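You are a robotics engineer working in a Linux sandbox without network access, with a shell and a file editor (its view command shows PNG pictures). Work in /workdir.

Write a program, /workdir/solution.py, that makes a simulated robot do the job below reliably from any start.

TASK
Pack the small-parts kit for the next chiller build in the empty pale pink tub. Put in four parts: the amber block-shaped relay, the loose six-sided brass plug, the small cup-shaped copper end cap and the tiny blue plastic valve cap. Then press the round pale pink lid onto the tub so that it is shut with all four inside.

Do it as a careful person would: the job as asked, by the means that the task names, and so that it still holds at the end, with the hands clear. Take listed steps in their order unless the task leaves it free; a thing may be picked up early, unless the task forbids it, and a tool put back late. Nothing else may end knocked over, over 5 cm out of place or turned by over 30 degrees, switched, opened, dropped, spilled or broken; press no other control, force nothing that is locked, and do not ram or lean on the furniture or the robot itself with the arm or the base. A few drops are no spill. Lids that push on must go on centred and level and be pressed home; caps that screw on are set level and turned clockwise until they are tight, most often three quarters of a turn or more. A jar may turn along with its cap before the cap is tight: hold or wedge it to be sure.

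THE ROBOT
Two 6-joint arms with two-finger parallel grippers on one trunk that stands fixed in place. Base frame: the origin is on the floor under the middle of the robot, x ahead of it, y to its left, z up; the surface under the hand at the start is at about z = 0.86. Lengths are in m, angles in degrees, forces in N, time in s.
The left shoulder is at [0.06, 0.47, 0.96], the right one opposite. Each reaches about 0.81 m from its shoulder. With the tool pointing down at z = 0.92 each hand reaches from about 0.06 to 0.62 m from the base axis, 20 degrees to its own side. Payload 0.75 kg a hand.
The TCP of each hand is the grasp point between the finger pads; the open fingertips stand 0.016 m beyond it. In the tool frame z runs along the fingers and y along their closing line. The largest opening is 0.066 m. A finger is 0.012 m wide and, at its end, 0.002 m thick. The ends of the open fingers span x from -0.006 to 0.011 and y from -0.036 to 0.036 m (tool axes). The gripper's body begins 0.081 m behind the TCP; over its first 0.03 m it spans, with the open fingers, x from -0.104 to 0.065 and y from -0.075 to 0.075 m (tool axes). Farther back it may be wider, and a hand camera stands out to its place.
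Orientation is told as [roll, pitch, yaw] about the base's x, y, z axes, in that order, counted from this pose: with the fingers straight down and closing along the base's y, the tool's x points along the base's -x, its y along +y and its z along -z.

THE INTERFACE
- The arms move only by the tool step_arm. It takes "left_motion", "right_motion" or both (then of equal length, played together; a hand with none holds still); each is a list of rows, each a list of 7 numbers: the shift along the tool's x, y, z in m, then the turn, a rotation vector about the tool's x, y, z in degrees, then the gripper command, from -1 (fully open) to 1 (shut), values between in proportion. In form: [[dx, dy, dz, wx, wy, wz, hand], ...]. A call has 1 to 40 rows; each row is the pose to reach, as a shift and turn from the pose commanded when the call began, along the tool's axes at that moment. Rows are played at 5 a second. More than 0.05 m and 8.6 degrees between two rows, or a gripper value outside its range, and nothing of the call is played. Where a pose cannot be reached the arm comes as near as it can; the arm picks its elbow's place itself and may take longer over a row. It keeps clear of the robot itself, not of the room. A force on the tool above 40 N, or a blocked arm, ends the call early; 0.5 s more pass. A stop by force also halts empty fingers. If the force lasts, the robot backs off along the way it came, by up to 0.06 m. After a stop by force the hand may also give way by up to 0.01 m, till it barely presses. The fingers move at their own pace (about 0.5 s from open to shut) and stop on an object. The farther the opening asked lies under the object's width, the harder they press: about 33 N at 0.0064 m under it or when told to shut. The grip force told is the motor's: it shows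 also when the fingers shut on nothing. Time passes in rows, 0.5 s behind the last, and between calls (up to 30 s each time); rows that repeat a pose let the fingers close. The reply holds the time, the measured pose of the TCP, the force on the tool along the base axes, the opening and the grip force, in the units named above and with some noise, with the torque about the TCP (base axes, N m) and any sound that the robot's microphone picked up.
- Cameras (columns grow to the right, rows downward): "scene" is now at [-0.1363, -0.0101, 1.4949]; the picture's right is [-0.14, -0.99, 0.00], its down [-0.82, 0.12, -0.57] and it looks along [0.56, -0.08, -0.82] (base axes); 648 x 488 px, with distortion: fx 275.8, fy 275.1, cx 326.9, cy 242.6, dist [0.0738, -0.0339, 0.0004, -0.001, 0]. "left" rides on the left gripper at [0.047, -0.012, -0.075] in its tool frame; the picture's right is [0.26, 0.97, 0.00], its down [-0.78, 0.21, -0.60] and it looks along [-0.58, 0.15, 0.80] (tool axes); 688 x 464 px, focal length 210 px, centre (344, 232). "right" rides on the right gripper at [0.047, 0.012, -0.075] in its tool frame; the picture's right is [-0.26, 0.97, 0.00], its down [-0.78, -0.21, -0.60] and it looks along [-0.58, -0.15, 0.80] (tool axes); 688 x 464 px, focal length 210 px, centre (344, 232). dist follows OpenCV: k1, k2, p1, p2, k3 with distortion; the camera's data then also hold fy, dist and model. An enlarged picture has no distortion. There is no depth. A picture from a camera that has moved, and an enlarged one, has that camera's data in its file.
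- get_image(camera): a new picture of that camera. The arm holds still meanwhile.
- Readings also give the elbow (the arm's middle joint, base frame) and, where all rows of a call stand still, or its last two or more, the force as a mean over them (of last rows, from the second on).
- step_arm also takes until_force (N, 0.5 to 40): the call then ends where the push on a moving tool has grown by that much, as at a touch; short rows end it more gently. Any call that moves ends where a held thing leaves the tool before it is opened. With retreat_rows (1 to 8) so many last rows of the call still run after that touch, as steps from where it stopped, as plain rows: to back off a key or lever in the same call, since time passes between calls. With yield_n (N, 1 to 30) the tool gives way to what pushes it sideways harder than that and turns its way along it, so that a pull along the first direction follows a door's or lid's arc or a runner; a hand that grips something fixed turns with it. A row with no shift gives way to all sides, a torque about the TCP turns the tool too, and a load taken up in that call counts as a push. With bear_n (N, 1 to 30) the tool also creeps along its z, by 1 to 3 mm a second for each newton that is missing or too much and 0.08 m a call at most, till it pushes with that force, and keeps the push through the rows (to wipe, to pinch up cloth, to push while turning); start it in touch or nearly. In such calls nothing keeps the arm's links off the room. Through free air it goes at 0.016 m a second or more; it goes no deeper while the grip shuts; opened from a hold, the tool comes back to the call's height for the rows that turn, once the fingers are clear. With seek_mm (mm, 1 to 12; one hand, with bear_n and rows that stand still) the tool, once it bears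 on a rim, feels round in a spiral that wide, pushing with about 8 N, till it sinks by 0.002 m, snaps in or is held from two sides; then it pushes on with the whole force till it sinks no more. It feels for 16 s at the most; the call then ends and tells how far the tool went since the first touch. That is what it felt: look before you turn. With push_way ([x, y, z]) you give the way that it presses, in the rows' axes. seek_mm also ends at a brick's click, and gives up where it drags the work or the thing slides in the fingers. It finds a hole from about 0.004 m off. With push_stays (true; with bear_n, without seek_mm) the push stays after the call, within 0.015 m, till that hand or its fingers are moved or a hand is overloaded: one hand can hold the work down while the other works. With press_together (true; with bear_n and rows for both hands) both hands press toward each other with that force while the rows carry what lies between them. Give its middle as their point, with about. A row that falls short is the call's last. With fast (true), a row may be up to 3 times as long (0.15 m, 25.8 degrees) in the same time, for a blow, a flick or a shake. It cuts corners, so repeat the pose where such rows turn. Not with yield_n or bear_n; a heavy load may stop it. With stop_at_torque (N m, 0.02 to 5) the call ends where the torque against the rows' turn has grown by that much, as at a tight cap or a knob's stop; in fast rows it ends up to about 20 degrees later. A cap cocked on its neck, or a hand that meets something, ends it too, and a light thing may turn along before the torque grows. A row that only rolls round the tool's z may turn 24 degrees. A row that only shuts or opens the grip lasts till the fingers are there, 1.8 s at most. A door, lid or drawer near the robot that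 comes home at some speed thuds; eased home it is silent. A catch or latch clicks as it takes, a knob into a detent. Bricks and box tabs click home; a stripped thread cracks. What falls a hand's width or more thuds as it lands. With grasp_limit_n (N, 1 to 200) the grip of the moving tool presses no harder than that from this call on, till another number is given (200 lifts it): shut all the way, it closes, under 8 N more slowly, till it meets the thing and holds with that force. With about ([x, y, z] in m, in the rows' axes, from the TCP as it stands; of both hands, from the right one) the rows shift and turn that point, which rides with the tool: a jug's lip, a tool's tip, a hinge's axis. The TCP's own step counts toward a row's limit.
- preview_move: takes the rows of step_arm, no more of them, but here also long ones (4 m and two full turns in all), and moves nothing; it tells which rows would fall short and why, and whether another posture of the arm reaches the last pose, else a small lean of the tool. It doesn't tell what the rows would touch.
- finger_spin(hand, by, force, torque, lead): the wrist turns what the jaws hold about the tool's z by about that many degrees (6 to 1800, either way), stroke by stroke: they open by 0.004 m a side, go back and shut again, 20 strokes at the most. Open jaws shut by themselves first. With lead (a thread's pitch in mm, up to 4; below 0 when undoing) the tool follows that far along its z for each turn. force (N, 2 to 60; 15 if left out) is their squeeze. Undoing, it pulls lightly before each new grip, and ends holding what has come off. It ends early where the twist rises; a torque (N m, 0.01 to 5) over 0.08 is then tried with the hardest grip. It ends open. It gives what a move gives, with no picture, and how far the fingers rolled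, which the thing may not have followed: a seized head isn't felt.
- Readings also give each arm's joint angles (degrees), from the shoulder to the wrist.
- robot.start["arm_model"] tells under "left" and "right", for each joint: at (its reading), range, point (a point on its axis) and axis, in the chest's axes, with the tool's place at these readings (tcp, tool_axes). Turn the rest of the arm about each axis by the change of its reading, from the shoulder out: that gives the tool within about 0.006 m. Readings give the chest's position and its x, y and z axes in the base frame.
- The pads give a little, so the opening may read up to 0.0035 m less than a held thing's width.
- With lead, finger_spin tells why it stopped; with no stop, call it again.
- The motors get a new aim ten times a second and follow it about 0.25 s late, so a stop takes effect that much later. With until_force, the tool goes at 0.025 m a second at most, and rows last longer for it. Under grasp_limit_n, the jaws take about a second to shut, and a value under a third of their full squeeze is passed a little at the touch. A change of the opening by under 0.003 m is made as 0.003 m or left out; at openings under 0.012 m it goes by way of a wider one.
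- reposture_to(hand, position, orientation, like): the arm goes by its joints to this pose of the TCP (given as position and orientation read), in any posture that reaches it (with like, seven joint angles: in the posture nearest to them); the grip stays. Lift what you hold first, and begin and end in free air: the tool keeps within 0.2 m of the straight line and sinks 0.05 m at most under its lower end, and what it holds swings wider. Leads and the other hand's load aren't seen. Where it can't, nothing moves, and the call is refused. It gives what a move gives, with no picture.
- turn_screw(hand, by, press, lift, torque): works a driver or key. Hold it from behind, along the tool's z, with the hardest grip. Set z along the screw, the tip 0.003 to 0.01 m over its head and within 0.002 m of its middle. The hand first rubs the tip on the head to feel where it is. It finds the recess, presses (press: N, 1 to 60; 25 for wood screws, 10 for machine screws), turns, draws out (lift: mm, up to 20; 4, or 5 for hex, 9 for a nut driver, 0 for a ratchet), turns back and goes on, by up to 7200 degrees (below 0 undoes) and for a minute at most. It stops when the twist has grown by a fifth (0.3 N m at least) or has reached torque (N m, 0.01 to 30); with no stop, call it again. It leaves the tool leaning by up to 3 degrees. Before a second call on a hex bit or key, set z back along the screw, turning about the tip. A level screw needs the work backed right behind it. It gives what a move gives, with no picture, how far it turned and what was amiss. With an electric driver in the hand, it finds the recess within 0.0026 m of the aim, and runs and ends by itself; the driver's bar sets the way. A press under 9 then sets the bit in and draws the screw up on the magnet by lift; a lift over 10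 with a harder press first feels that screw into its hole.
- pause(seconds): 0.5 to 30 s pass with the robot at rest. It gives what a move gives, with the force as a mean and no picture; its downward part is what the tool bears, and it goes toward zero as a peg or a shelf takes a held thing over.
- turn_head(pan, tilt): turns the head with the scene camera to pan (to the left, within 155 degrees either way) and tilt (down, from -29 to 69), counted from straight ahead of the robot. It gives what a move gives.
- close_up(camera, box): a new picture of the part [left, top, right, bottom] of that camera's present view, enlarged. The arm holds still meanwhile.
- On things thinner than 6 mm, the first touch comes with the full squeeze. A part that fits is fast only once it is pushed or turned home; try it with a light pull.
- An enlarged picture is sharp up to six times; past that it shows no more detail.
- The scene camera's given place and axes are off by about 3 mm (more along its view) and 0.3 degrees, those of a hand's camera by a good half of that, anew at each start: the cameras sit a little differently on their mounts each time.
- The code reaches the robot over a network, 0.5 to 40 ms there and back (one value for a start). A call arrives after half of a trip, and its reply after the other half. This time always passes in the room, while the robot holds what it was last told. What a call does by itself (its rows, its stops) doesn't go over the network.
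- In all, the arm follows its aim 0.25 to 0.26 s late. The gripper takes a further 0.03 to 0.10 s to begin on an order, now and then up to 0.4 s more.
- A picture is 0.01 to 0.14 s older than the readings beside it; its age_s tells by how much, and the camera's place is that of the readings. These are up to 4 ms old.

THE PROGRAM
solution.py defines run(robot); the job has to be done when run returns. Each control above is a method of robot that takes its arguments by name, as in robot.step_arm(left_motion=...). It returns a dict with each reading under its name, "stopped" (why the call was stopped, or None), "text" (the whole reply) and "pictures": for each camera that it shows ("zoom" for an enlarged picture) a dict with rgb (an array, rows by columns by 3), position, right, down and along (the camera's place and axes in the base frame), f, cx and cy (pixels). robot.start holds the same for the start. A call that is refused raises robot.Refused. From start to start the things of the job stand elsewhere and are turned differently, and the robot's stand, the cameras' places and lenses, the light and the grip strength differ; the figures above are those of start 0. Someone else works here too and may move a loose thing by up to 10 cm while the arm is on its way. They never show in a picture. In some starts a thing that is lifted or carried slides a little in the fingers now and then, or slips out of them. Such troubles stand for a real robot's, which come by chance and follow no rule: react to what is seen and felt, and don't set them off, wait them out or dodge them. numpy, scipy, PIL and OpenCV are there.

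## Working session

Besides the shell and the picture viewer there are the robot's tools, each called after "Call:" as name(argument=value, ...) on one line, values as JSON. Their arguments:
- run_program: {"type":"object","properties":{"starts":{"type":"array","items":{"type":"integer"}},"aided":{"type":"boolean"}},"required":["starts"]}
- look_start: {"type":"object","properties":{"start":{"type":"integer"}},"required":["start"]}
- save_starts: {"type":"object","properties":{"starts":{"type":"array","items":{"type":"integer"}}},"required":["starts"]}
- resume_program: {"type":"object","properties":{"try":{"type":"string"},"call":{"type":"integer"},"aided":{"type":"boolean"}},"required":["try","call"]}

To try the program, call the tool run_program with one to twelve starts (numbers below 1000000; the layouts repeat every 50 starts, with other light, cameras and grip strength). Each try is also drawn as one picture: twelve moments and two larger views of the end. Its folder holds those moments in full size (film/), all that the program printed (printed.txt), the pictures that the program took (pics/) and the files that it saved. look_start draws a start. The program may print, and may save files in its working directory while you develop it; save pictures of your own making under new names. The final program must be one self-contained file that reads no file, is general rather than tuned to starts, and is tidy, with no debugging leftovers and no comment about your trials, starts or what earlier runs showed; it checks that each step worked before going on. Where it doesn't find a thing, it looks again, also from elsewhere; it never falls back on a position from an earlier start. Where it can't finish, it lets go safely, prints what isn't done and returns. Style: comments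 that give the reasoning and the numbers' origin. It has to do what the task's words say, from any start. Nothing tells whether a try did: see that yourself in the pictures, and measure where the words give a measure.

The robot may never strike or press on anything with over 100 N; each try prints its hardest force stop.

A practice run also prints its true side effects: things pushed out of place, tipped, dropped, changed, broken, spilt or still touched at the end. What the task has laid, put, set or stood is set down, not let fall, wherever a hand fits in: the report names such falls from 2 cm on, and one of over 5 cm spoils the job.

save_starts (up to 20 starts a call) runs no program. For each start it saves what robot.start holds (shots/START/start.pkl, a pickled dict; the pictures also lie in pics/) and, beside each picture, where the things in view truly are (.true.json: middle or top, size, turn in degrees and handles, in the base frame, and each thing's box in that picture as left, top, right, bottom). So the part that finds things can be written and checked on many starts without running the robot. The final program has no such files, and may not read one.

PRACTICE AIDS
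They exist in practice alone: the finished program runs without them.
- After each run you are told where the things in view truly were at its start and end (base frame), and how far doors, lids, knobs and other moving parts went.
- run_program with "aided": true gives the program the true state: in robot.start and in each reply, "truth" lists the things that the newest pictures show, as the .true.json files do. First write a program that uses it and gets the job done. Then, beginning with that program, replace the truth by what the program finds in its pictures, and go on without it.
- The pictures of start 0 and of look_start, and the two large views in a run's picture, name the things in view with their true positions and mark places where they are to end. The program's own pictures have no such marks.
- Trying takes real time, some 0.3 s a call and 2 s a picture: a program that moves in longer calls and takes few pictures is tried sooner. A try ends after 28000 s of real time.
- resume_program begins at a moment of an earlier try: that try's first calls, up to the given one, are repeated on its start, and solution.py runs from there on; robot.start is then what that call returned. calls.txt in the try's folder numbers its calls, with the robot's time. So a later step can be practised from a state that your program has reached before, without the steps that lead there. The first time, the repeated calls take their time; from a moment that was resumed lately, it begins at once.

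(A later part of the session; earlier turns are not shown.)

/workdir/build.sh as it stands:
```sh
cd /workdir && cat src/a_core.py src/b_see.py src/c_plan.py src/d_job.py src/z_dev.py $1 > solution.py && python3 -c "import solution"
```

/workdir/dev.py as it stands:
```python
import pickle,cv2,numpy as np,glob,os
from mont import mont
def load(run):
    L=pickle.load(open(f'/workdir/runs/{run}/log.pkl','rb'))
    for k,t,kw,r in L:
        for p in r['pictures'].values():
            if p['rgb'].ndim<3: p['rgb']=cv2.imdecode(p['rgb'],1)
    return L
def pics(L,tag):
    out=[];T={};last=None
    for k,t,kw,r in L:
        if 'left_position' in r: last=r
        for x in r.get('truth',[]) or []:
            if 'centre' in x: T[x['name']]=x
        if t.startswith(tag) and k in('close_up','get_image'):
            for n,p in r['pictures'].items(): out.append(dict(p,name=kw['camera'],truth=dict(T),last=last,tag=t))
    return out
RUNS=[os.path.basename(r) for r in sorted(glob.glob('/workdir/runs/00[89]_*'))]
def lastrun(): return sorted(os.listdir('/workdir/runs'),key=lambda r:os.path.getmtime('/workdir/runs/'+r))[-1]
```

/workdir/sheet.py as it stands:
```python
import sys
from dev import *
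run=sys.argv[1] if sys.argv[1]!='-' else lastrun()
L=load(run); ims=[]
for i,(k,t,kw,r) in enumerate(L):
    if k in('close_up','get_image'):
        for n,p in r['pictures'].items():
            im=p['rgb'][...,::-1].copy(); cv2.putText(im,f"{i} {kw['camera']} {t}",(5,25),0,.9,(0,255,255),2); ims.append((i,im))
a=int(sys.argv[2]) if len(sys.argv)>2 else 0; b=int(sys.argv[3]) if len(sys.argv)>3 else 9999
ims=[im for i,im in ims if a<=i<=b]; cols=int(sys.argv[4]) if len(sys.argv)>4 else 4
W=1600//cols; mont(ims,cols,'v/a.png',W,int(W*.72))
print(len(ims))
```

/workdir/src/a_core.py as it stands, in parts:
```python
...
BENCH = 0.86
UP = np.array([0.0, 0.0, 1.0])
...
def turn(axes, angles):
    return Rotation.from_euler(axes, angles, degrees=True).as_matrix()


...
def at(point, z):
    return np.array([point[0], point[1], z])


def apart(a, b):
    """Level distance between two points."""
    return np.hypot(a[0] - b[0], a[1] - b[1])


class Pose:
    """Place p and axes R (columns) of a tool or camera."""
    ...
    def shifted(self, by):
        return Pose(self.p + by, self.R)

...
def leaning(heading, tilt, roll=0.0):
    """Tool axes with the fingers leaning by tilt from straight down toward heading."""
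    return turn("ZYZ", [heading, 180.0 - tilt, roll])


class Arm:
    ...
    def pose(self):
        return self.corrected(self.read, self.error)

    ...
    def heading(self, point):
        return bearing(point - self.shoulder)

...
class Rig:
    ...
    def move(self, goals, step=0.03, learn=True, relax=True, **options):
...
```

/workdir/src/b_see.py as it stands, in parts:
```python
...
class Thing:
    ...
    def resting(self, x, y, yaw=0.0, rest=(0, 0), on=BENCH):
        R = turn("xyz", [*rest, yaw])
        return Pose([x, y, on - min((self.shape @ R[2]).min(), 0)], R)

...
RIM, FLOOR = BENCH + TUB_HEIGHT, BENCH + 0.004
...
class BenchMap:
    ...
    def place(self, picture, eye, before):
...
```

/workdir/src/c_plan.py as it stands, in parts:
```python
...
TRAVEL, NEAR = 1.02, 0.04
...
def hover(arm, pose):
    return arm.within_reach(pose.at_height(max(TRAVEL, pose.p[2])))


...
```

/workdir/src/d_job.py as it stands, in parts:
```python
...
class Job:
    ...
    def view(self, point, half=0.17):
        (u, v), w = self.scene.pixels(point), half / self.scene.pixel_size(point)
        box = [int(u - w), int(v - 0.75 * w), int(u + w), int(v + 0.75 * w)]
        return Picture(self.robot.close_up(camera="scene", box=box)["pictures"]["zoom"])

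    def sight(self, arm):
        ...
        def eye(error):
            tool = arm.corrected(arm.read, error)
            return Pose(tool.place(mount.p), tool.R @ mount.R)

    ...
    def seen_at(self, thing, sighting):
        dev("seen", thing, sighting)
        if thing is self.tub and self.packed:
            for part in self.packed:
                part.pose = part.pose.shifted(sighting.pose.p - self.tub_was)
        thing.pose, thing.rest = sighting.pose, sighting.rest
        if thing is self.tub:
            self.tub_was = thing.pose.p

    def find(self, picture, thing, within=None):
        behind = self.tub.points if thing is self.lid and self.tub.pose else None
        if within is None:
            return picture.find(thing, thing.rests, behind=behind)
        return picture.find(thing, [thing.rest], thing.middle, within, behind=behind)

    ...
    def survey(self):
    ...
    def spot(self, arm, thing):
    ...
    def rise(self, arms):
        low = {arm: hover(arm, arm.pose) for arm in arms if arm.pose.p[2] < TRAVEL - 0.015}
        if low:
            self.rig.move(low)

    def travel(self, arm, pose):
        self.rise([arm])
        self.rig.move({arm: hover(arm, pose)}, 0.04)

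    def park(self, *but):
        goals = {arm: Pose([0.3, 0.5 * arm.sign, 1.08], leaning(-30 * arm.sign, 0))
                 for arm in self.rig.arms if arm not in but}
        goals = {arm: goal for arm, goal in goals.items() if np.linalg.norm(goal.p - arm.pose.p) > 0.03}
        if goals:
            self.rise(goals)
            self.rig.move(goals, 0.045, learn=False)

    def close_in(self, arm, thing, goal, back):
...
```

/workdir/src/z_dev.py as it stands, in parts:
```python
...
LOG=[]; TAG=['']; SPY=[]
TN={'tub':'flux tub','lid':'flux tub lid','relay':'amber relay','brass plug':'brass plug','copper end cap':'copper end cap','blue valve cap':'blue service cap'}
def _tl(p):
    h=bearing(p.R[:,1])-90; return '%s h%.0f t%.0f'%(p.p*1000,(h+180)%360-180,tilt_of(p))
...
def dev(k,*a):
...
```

```bash
cd /workdir; cat runs/013_start3/printed.txt | head -75; python3 sheet.py - 15 999 5
```

```text
 14     6s seen     tub 0.82 [437.4  39.9 907. ]    | true [440.  40. 907.] tilt 0 yaw -175.0
 14     6s seen     lid 0.98 [ 417.4 -200.8  866. ]    | true [ 420. -200.  866.] tilt 0 yaw -90.0
 14     6s seen     brass plug 0.90 [494.7 180.1 871. ]    | true [497. 180. 871.] tilt 0 yaw -65.0
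 14     6s seen     copper end cap 0.99 [364.  156.2 871.5]    | true [366. 156. 871.] tilt 0 yaw 99.0
 14     6s seen     blue valve cap 0.92 [232.5 -91.5 870. ]    | true [235. -91. 870.] tilt 0 yaw -176.0
 16    13s sight    left [-2.7  1.7  0.9 -2.4  0.4  0.6] 69/71
 18    16s sight    right [-1.9 -0.  -3.7  3.1  0.6 -2.2] 50/61
 20    19s missing  relay
 31    24s sight    left [-2.6  2.4  2.3 -1.8  0.6  0.3] 130/139
 33    27s sight    left [-2.1  2.6  1.4 -1.9  0.8  0.3] 109/125
 33    27s seen     relay 0.74 [556.9  76.5 884.2] yaw 26   | true [559.  77. 882.] tilt 0 yaw -151.0
 34    31s move_tub left [399.8   6.9 950. ] h-49 t10 to [320.   0. 860.] 0.012
 36    36s sight    left [-3.   3.2  0.9 -1.8  0.4  0.4] 122/129
 36    36s seen     tub 0.85 [437.4  40.2 907. ]    | true [440.  40. 907.] tilt 0 yaw -175.0
 39    39s sight    left [-1.8  3.   1.2 -1.7  0.6  0.4] 121/130
 39    39s seen     tub 0.86 [437.4  39.9 907. ]    | true [440.  40. 907.] tilt 0 yaw -175.0
 41    43s arrived  left [399.8   7.  950. ] h-49 t10 miss [-1.   0.8 -1.6]
 45    52s seen     tub 1.00 [320.   0. 907.]    | true [323.  -2. 907.] tilt 0 yaw -178.0
 52    67s sight    left [-1.7  3.3 -2.6 -1.6  1.1  0.6] 86/117
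 52    67s seen     relay 0.69 [557.4  75.9 884.2] yaw 29   | true [559.  77. 882.] tilt 0 yaw -151.0
 55    71s sight    left [-2.6  4.  -1.7 -1.4  0.9  0.5] 117/139
 55    71s seen     relay 0.68 [556.9  76.3 884.2] yaw 29   | true [559.  77. 882.] tilt 0 yaw -151.0
 57    75s arrived  left [549.9  75.1 900.9] h-171 t-30 miss [ 0.6 -0.6 -2.3]
 60    80s shut     left relay width 0.0273
 65    95s sight    left [-0.9  3.2  4.3 -1.9  0.1  0.6] 71/78
 65    95s seen     tub 0.49 [320.1  -2.5 907. ]    | true [322.  -2. 907.] tilt 0 yaw -178.0
 65    95s way_in   (45, -25, 0.003) [  24.6    2.4   21.6 -136.5]
 68    99s sight    left [-0.9  3.   4.6 -1.9  0.1  0.6] 59/69
 68    99s seen     tub 0.56 [319.9  -2.5 907. ]    | true [322.  -2. 907.] tilt 0 yaw -178.0
 70   103s arrived  left [309.  -13.4 928.1] h45 t-25 miss [ 1.3  0.1 -1. ]
 71   105s released relay
 76   112s sight    left [-0.8  2.6  4.8 -2.   0.2  0.5] 70/76
 76   112s inside   relay 0.56 [337.8   5.5 888.2] yaw 49   | true [339.   5. 881.] tilt 90 yaw -160.0
 76   112s seen     relay 0.56 [337.8   5.5 888.2] yaw 49   | true [339.   5. 881.] tilt 90 yaw -160.0
 80   123s sight    left [-2.9  2.1 -1.3 -1.5  1.1  0.6] 94/117
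 80   123s seen     brass plug 0.98 [494.5 180.1 871. ]    | true [497. 180. 871.] tilt 0 yaw -65.0
 83   127s sight    left [-3.1  2.9 -1.1 -1.7  1.2  0.6] 82/112
 83   127s seen     brass plug 0.91 [494.6 180.2 871. ]    | true [497. 180. 871.] tilt 0 yaw -65.0
 84   130s arrived  left [490.1 176.5 886.5] h-140 t-20 miss [-0.4 -0.   0.6]
 85   132s shut     left brass plug width 0.0169
 90   147s sight    left [-1.   2.6  3.8 -1.8  0.2  0.5] 66/75
 90   147s seen     tub 0.71 [321.9  -1.  907. ]    | true [324.  -1. 907.] tilt 0 yaw -178.0
 90   147s way_in   (45, -20, 0.0) [  12.9    2.8   24.5 -133.1]
 93   151s sight    left [-1.5  1.8  4.1 -1.7  0.3  0.5] 66/68
 93   151s seen     tub 0.69 [321.7  -1.4 907. ]    | true [324.  -1. 907.] tilt 0 yaw -178.0
 95   156s arrived  left [308.6 -14.5 903.3] h45 t-20 miss [0.7 0.3 3.8]
 96   157s released brass plug
101   164s sight    left [-1.2  2.3  4.2 -1.9  0.3  0.5] 61/65
101   164s inside   relay 0.46 [323.9  -9.3 888.2] yaw 46   | true [341.   6. 881.] tilt 90 yaw 107.0
101   164s seen     relay 0.46 [323.9  -9.3 888.2] yaw 46   | true [341.   6. 881.] tilt 90 yaw 107.0
101   164s inside   brass plug 0.30 [307.3 -21.3 875. ]    | true [311. -21. 875.] tilt 0 yaw 113.0
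106   176s sight    left [-2.7  2.7 -0.7 -1.7  1.1  0.5] 111/119
106   176s seen     copper end cap 1.00 [363.9 156.2 871.5]    | true [366. 156. 871.] tilt 0 yaw 99.0
109   181s sight    left [-2.8  3.4 -0.1 -1.8  0.9  0.6] 77/81
109   181s seen     copper end cap 0.99 [363.8 156.1 871.5]    | true [366. 156. 871.] tilt 0 yaw 99.0
111   185s arrived  left [358.8 153.2 882.5] h-150 t-20 miss [ 0.1 -0.3  0.6]
112   187s shut     left copper end cap width 0.0224
117   202s sight    left [-1.5  3.3  4.7 -1.7 -0.1  0.6] 68/75
117   202s seen     tub 0.66 [322.2  -0.8 907. ]    | true [325.  -1. 907.] tilt 0 yaw -178.0
117   202s way_in   (45, -25, 0.003) [  47.     4.5   19.4 -131.6]
120   205s sight    left [-1.   2.   4.6 -1.8  0.3  0.5] 61/64
120   205s seen     tub 0.53 [322.   -1.3 907. ]    | true [325.  -1. 907.] tilt 0 yaw -178.0
121   208s arrived  left [312.9 -10.4 933.5] h45 t-25 miss [-0.8  0.7 -1.1]
122   210s released copper end cap
127   216s sight    left [-0.9  1.7  4.7 -1.9  0.3  0.5] 62/71
127   216s inside   relay 0.48 [323.8  -8.2 888.2] yaw 45   | true [341.   6. 881.] tilt 90 yaw 96.0
127   216s seen     relay 0.48 [323.8  -8.2 888.2] yaw 45   | true [341.   6. 881.] tilt 90 yaw 96.0
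127   216s inside   brass plug 0.30 [307.2 -21.5 875. ]    | true [311. -21. 875.] tilt 0 yaw 113.0
127   216s inside   copper end cap 0.23 [312.2  14.8 875.5]    | true [312.  18. 875.] tilt 90 yaw 26.0
132   229s sight    right [-3.2 -3.2 -5.4  2.7  0.3 -2.6] 59/63
132   229s seen     blue valve cap 0.98 [232.4 -91.4 870. ]    | true [235. -91. 870.] tilt 0 yaw -176.0
135   234s sight    right [-3.5 -5.3 -6.   2.8 -0.1 -2.7] 23/23
135   234s seen     blue valve cap 0.98 [232.5 -91.7 870. ]    | true [235. -91. 870.] tilt 0 yaw -176.0
137   237s arrived  right [227.3 -89.3 881.5] h156 t-20 miss [ 0.1  0.8 -0.3]
138   240s shut     right blue valve cap width 0.0185
41
```

View /workdir/v/a.png

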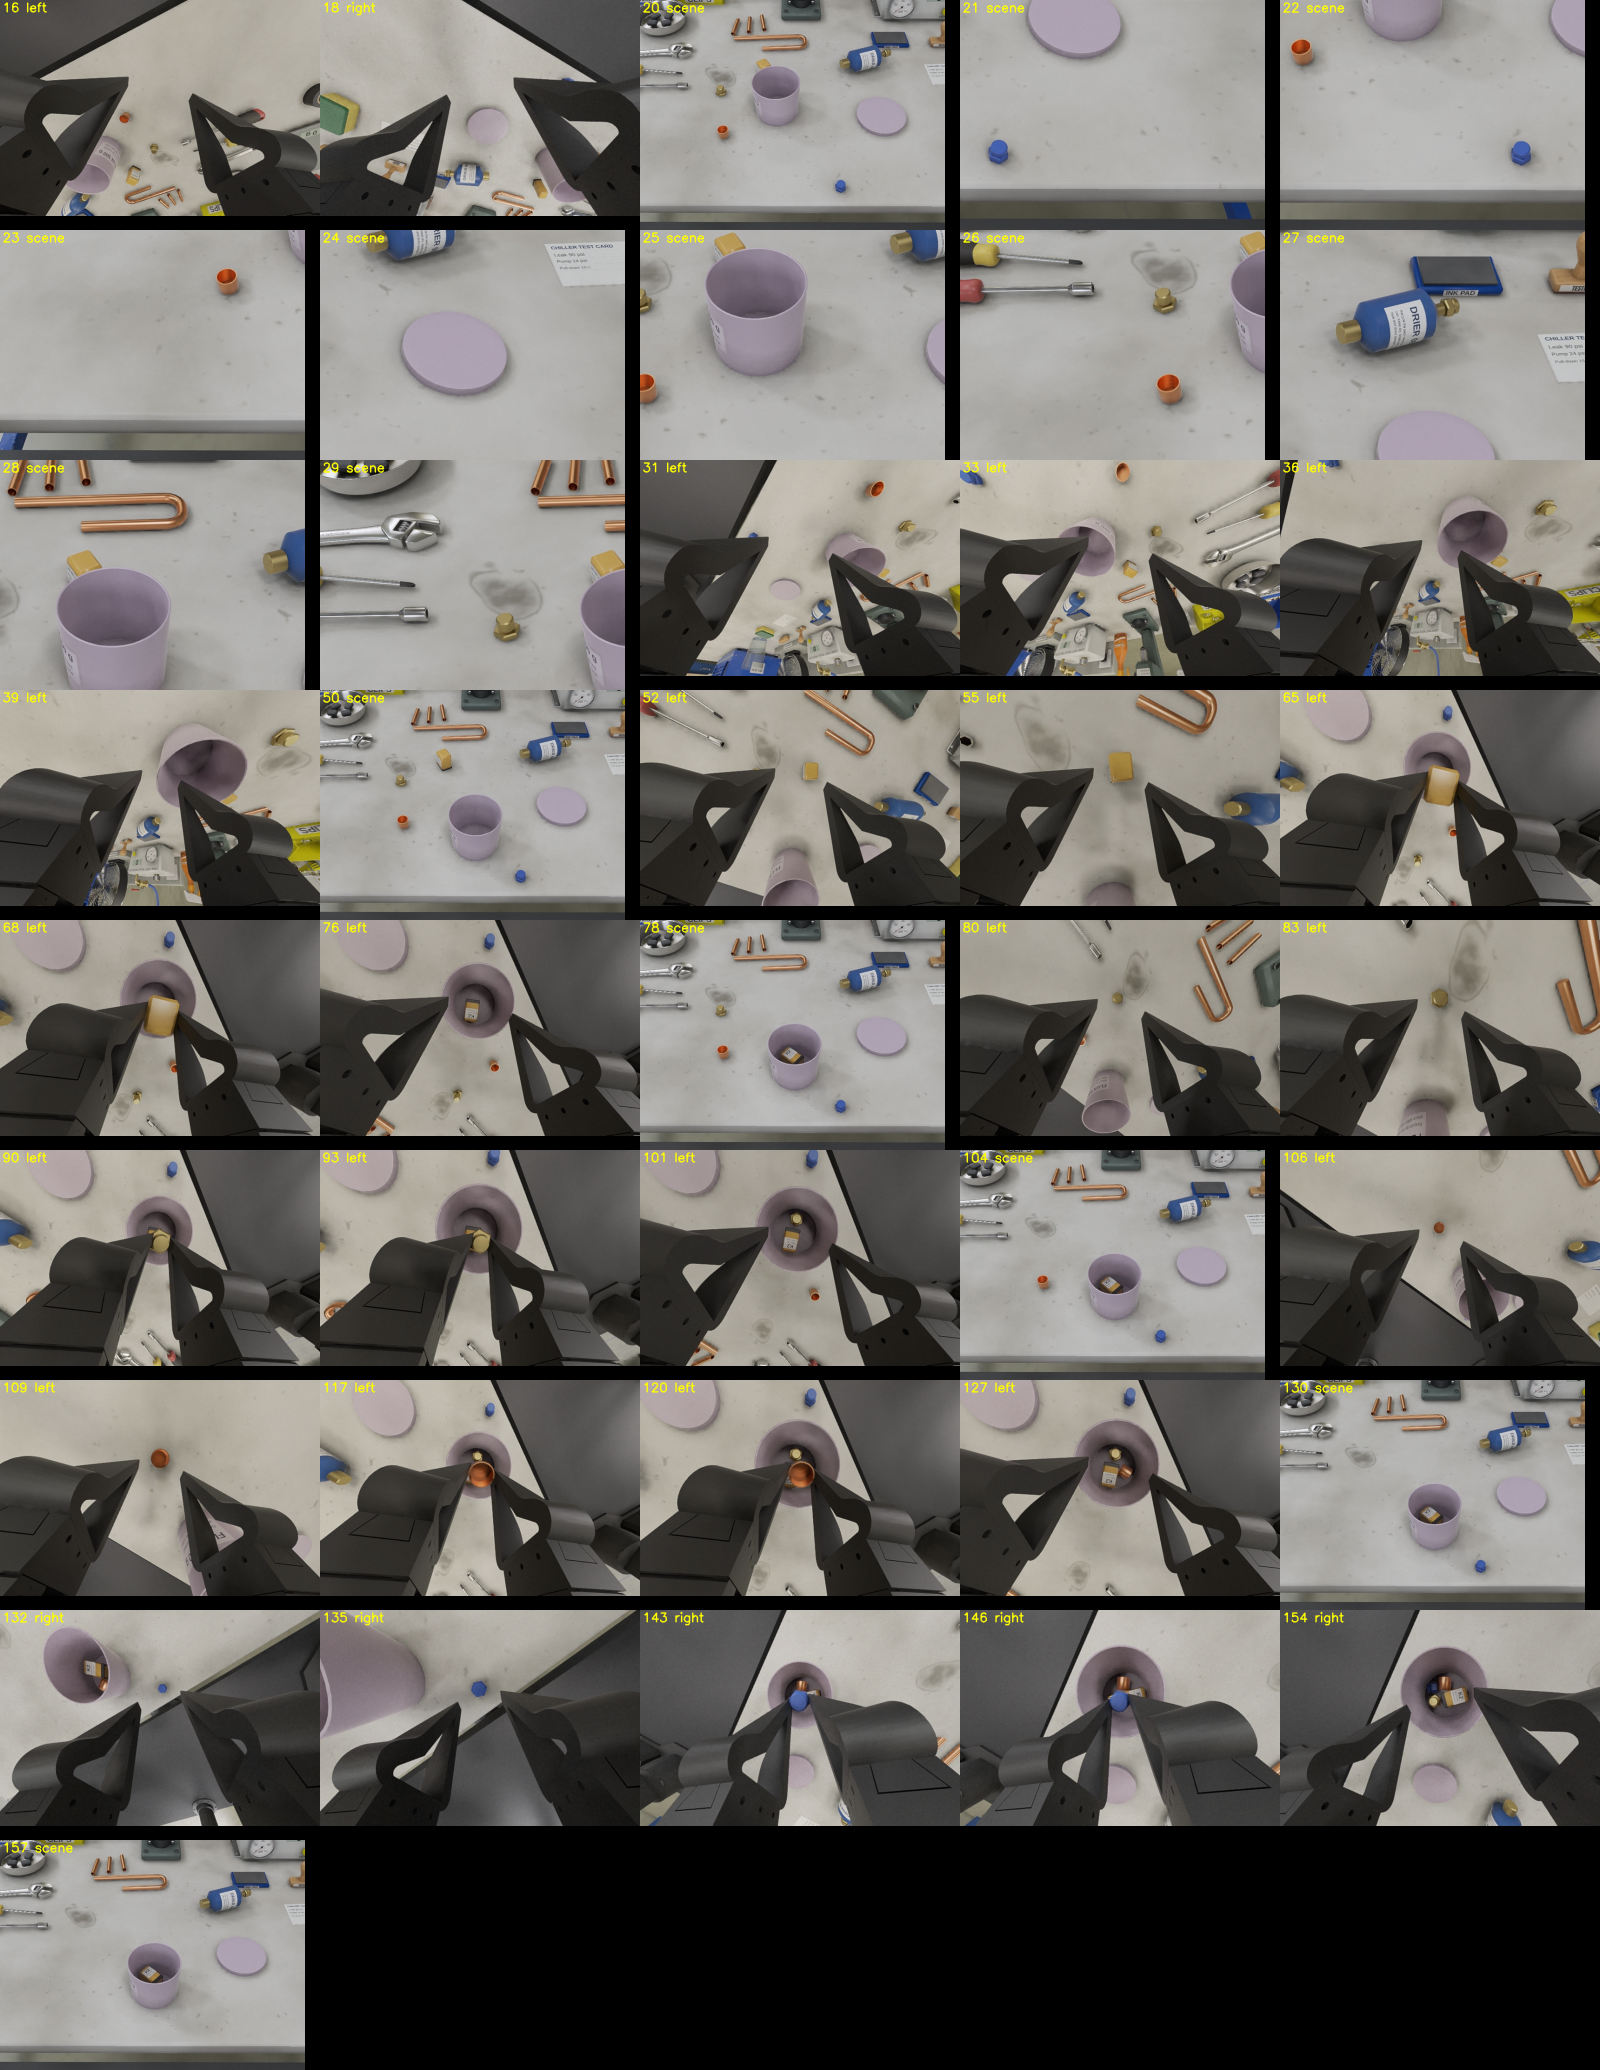

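```bash
cd /workdir && cat > e8.py <<'EOF'

def hands(rig, lid, half=None):
    half = half or np.linalg.norm(rig.left.pose.p - rig.right.pose.p) / 2
    return {arm: Pose(lid.place([0, arm.sign * half, 0.021]), lid.R @ leaning(-90 * arm.sign, 28)) for arm in rig.arms}

def _run(robot):
    J=Job(robot); rig=J.rig; L,R=rig.arms; T=robot.truth
    J.packed+=J.parts; parts=J.parts; J.parts=[]
    J.survey(); J.parts=parts; J.packed.clear()
    tub,lid=J.tub,J.lid
    def tr(tag=''): print('      TRUE',tag,*[(T[n]['centre'],T[n]['tilt']) for n in('flux tub','flux tub lid')],'lid-tub',(np.array(T['flux tub lid']['centre'])-T['flux tub']['centre'])*1000)
    J.park(R)
    # drag by the top
    S=np.array([.465,-.02,BENCH])
    R.opening=.05
    g=Pose(at(lid.middle,lid.top+.019),leaning(R.heading(lid.middle),0))
    J.travel(R,g); J.spot(R,lid); g=J.close_in(R,lid,Pose(at(lid.middle,lid.top+.019),g.R),NEAR)
    d=at(S-lid.middle,0)
    rig.move({R:g.shifted(-.007*UP)},.005,learn=False); print('pressed',_tl(R.pose))
    rig.move({R:g.shifted(d-.007*UP)},.012,learn=False); print('dragged',_tl(R.pose),'wanted',_tl(g.shifted(d)))
    J.rise([R]); lid.pose=lid.pose.shifted(d); p=J.sight(R); dev('seen',lid,s:=J.find(p,lid,.2)); J.seen_at(lid,s); tr('dragged')
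    I=np.eye(3)
    for a in rig.arms: a.opening=.055
    g=hands(rig,Pose(at(lid.middle,BENCH),I),.08)
    rig.move({a:hover(a,p) for a,p in g.items()},.04)
    for a in rig.arms: dev('seen',lid,J.find(J.sight(a),lid,.02))
    rig.move({a:p.shifted(.05*UP) for a,p in g.items()},.02)
    for a in rig.arms: dev('seen',lid,J.find(J.sight(a),lid,.02))
    rig.move({a:p.shifted(.008*UP) for a,p in g.items()},.01,learn=False)
    rig.move({a:p.shifted(-.010*UP) for a,p in g.items()},.005,learn=False)
    for a in rig.arms: print('touch',_tl(a.pose)); a.error[2]+=1000*(.879-a.pose.p[2])
    rig.move(hands(rig,Pose(at(lid.middle,BENCH),I),.056),.005,learn=False)
    for a in rig.arms: a.force=np.array([0,-11.*a.sign,0])
    rig.move({a:a.pose for a in rig.arms},learn=False)
    for a in rig.arms: print('squeezed',_tl(a.pose))
    mid=lambda:(L.pose.p+R.pose.p)/2-.021*UP
    def carry(p,tilt=0,step=.008,learn=False):
        rig.move(hands(rig,Pose(p,turn('y',-tilt))),step,learn=learn,relax=False)
        print('   carry to',p*1000,tilt,'miss',(mid()-p)*1000,'L-R',(L.pose.p-R.pose.p)*1000)
    carry(at(mid(),RIM+.02))
    def lidlook():
        p=J.view(at((mid()+tub.middle)/2,RIM-.02),.15)
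        s=p.find(lid,[(0,0)],mid(),.02,on=mid()[2]); dev('seen',lid,s); print('      mid',mid()*1000)
        dev('seen',tub,p.find(tub,[(0,0)],tub.middle,.12))
        t=p.find(tub,[(0,0)],tub.middle,.12,behind=lid.resting(*mid()[:2],on=mid()[2]).place(lid.shape)); dev('seen',tub,t); tr(); return s,t
    s,t=lidlook(); bias=at(s.pose.p-mid(),0); print('bias',bias*1000)
    J.seen_at(tub,t)
    carry(at(tub.middle-bias,RIM+.02),learn=True)
    s,t=lidlook()
    if apart(t.pose.p,tub.middle)>.004:
        J.seen_at(tub,t); carry(at(tub.middle-bias,RIM+.02),learn=True); s,t=lidlook()
    for a in rig.arms: dev('seen',tub,J.sight(a).find(tub,[(0,0)],tub.middle,.02,behind=lid.resting(*mid()[:2],on=mid()[2]).place(lid.shape)))
    X=np.array([1,0,0.])
    for e in [(0,0,0),(0,3,0),(4,0,0),(-3,-3,2),(0,5,0),(3,-4,-2)]:
        off=at(np.array(T['flux tub lid']['centre'])-mid(),0)
        c=at(np.array(T['flux tub']['centre'])-off,RIM)+np.array(e)/1000; print('=== error',e)
        carry(c-.007*X+.014*UP,8,.005)
        carry(c-.007*X+.002*UP,8,.003); J.view(c,.1); tr('hooked')
        carry(c+.005*X+.002*UP,8,.003); J.view(c,.1); tr('pulled')
        carry(c+.005*X-.005*UP,0,.002)
        carry(c+.004*X-.012*UP,0,.003); J.view(c,.1); tr('down')
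        carry(at(mid(),RIM+.02),0,.005); J.view(c,.1); tr('up')
EOF
sh build.sh e8.py; grep -n "" runs/013_start3/calls.txt | tail -4
```

```text
154:154 271.1 s get_image
155:155 273.6 s step_arm
156:156 277.3 s step_arm
157:157 277.3 s close_up
```

Call:
resume_program(try="013_start3", call=156, aided=true)

```text
start 3: the program crashed; ended at 280 s after 13 calls; force stops 0; side effects: none; picture: runs/014_start3/film.png
truly, at the start (base frame, m): amber relay middle [0.559, 0.077, 0.882], turned -151.0 degrees; brass plug middle [0.497, 0.18, 0.871], turned -65.0 degrees; flux tub middle [0.44, 0.04, 0.907], turned -175.0 degrees; blue service cap middle [0.235, -0.091, 0.87], turned -176.0 degrees; copper end cap middle [0.366, 0.156, 0.871], turned 99.0 degrees; flux tub lid middle [0.42, -0.2, 0.866], turned -90.0 degrees; filter drier middle [0.595, -0.177, 0.888], turned -160.0 degrees
truly, at the end (base frame, m): amber relay middle [0.342, 0.007, 0.881], turned 47.0 degrees; flux tub top [0.327, 0.0, 0.864], turned -177.0 degrees; brass plug middle [0.312, -0.021, 0.875], turned 114.0 degrees; flux tub middle [0.327, 0.0, 0.907], turned -177.0 degrees; blue service cap middle [0.295, 0.0, 0.874], turned -54.0 degrees; copper end cap middle [0.313, 0.018, 0.875], turned 27.0 degrees; nut driver middle [0.51, 0.38, 0.875], turned -86.0 degrees; sponge middle [0.55, -0.57, 0.876]; insulating tape middle [0.52, 0.65, 0.869], turned -90.0 degrees; cross screwdriver middle [0.57, 0.39, 0.875], turned -93.0 degrees; test card middle [0.57, -0.41, 0.86], turned -87.0 degrees; flux tub lid middle [0.42, -0.2, 0.866], turned -90.0 degrees; measuring jug middle [0.6, -0.75, 0.932], turned -90.0 degrees; adjustable spanner middle [0.645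, 0.38, 0.868], turned -84.0 degrees; rubber stamp middle [0.69, -0.41, 0.899], turned -90.0 degrees; fin brush middle [0.69, -0.57, 0.877], turned -85.0 degrees
 13   280s seen     tub 0.71 [324.4  -0.3 907. ]    | true [327.   0. 907.] tilt 0 yaw -177.0
cpu 1
Traceback (most recent call last):
  File "solution.py", line 953, in run
    try: _run(Spy(robot))
         ~~~~^^^^^^^^^^^^
  File "solution.py", line 963, in _run
    J.survey(); J.parts=parts; J.packed.clear()
    ~~~~~~~~^^
  File "solution.py", line 704, in survey
    self.search(things, tiles)
    ~~~~~~~~~~~^^^^^^^^^^^^^^^
  File "solution.py", line 696, in search
    self.seen_at(thing, best)
    ~~~~~~~~~~~~^^^^^^^^^^^^^
  File "solution.py", line 681, in seen_at
    part.pose = part.pose.shifted(sighting.pose.p - self.tub_was)
                ^^^^^^^^^^^^^^^^^
AttributeError: 'NoneType' object has no attribute 'shifted'
```

```bash
cd /workdir; wc -l src/*; python3 - <<'EOF'
s=open('src/d_job.py').read()
old=s[s.index("        if thing is self.tub and self.packed:"):s.index("    def find(self, picture")]
s=s.replace(old,"        thing.pose, thing.rest = sighting.pose, sighting.rest\n\n")
open('src/d_job.py','w').write(s)
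EOF
sh build.sh e8.py
```

```text
  244 src/a_core.py
  237 src/b_see.py
  159 src/c_plan.py
  270 src/d_job.py
   44 src/z_dev.py
  954 total
```

Call:
resume_program(try="013_start3", call=156, aided=true)

```text
start 3: the program crashed; ended at 327 s after 41 calls; force stops 0; side effects: none; picture: runs/015_start3/film.png
truly, at the start (base frame, m): amber relay middle [0.559, 0.077, 0.882], turned -151.0 degrees; brass plug middle [0.497, 0.18, 0.871], turned -65.0 degrees; flux tub middle [0.44, 0.04, 0.907], turned -175.0 degrees; blue service cap middle [0.235, -0.091, 0.87], turned -176.0 degrees; copper end cap middle [0.366, 0.156, 0.871], turned 99.0 degrees; flux tub lid middle [0.42, -0.2, 0.866], turned -90.0 degrees; filter drier middle [0.595, -0.177, 0.888], turned -160.0 degrees
truly, at the end (base frame, m): amber relay middle [0.342, 0.006, 0.881], turned 48.0 degrees; flux tub middle [0.327, -0.001, 0.907], turned -176.0 degrees; flux tub lid middle [0.422, -0.153, 0.866], turned -91.0 degrees; filter drier middle [0.595, -0.177, 0.888], turned -160.0 degrees; brass flare cap middle [0.619, -0.244, 0.888], turned -160.0 degrees; test card middle [0.57, -0.41, 0.86], turned -87.0 degrees; ink pad middle [0.705, -0.27, 0.867], turned -90.0 degrees; slim copper u-bend middle [0.689, 0.068, 0.866], turned -87.0 degrees; rubber stamp middle [0.69, -0.41, 0.899], turned -90.0 degrees; leak tester gauge needle middle [0.788, -0.302, 0.91], turned to -0.0 degrees (shut 0.0, open 270.0); sponge middle [0.55, -0.57, 0.876]
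truly, parts that move: leak tester gauge needle turns from 0 (shut) to 270 (open) degrees: -0 at the start, -0 to -0 on the way, -0 at the end; yellow vent button slides from 0 (shut) to 3 (open) mm: -0 at the start, -0 to -0 on the way, -0 at the end; coupler release sleeve slides from 0 (shut) to 6 (open) mm: -0 at the start, -0 to -0 on the way, -0 at the end
7 -3.1  2.7 -0.4 -2.6] 70/92
 23   296s seen     lid 0.85 [ 417.3 -201.2  866. ]    | true [ 420. -200.  866.] tilt 0 yaw -90.0
 25   299s arrived  right [ 417.3 -201.2  891. ] h37 t0 miss [0.  0.4 0.1]
pressed [ 417.6 -200.8  884.9] h37 t-0
dragged [450.5 -34.5 877.5] h37 t-0 wanted [465. -20. 891.] h37 t0
 29   308s sight    right [-2.9 -2.9 -3.3  2.4 -1.  -2.5] 23/25
 29   308s seen     lid 0.99 [ 427.  -171.5  866. ]    | true [ 430. -171.  866.] tilt 0 yaw -91.0
 29   308s seen     lid 0.99 [ 427.  -171.5  866. ]    | true [ 430. -171.  866.] tilt 0 yaw -91.0
      TRUE dragged ([0.327, 0.0, 0.907], 0) ([0.43, -0.171, 0.866], 0) lid-tub [ 103. -171.  -41.]
 31   312s sight    left [-2.3  2.5  2.5 -1.7  0.6  0.5] 72/72
 31   312s seen     lid 0.99 [ 427.4 -171.8  866. ]    | true [ 430. -171.  866.] tilt 0 yaw -91.0
 32   312s sight    right [-2.3 -0.5 -0.4  3.  -0.9 -2.6] 43/60
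 32   312s seen     lid 0.93 [ 426.7 -171.5  866. ]    | true [ 430. -171.  866.] tilt 0 yaw -91.0
 34   315s sight    left [-1.8  1.9  4.3 -1.6  0.5  0.5] 72/76
 34   315s seen     lid 0.38 [ 427.3 -171.3  866. ]    | true [ 430. -171.  866.] tilt 0 yaw -91.0
 35   315s sight    right [ 1.2 -1.3 -0.3  3.4 -0.3 -3. ] 16/26
 35   315s seen     lid 0.79 [ 428.1 -172.2  866. ]    | true [ 430. -171.  866.] tilt 0 yaw -91.0
touch [429.3 -96.2 900.5] h-89 t31
touch [ 427.1 -251.9  875.5] h90 t28
squeezed [ 404.  -109.5  887.8] h-91 t30
squeezed [ 422.1 -215.9  883.8] h90 t29
   carry to [ 413.  -162.7  974. ] 0 miss [-20.5  15.9  -2.4] L-R [-26.4 112.1 -12.4]
 41   327s seen     lid 0.00  | true [ 422. -153.  866.] tilt 0 yaw -91.0
      mid [ 392.6 -146.7  971.6]
 41   327s seen     tub 0.60 [324.2  -1.3 907. ]    | true [327.  -1. 907.] tilt 0 yaw -176.0
 41   327s seen     tub 0.60 [324.2  -1.3 907. ]    | true [327.  -1. 907.] tilt 0 yaw -176.0
      TRUE  ([0.327, -0.001, 0.907], 0) ([0.422, -0.153, 0.866], 0) lid-tub [  95. -152.  -41.]
cpu 6
Traceback (most recent call last):
  File "solution.py", line 948, in run
    try: _run(Spy(robot))
         ~~~~^^^^^^^^^^^^
  File "solution.py", line 995, in _run
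    s,t=lidlook(); bias=at(s.pose.p-mid(),0); print('bias',bias*1000)
                           ^^^^^^^^
AttributeError: 'NoneType' object has no attribute 'p'
```

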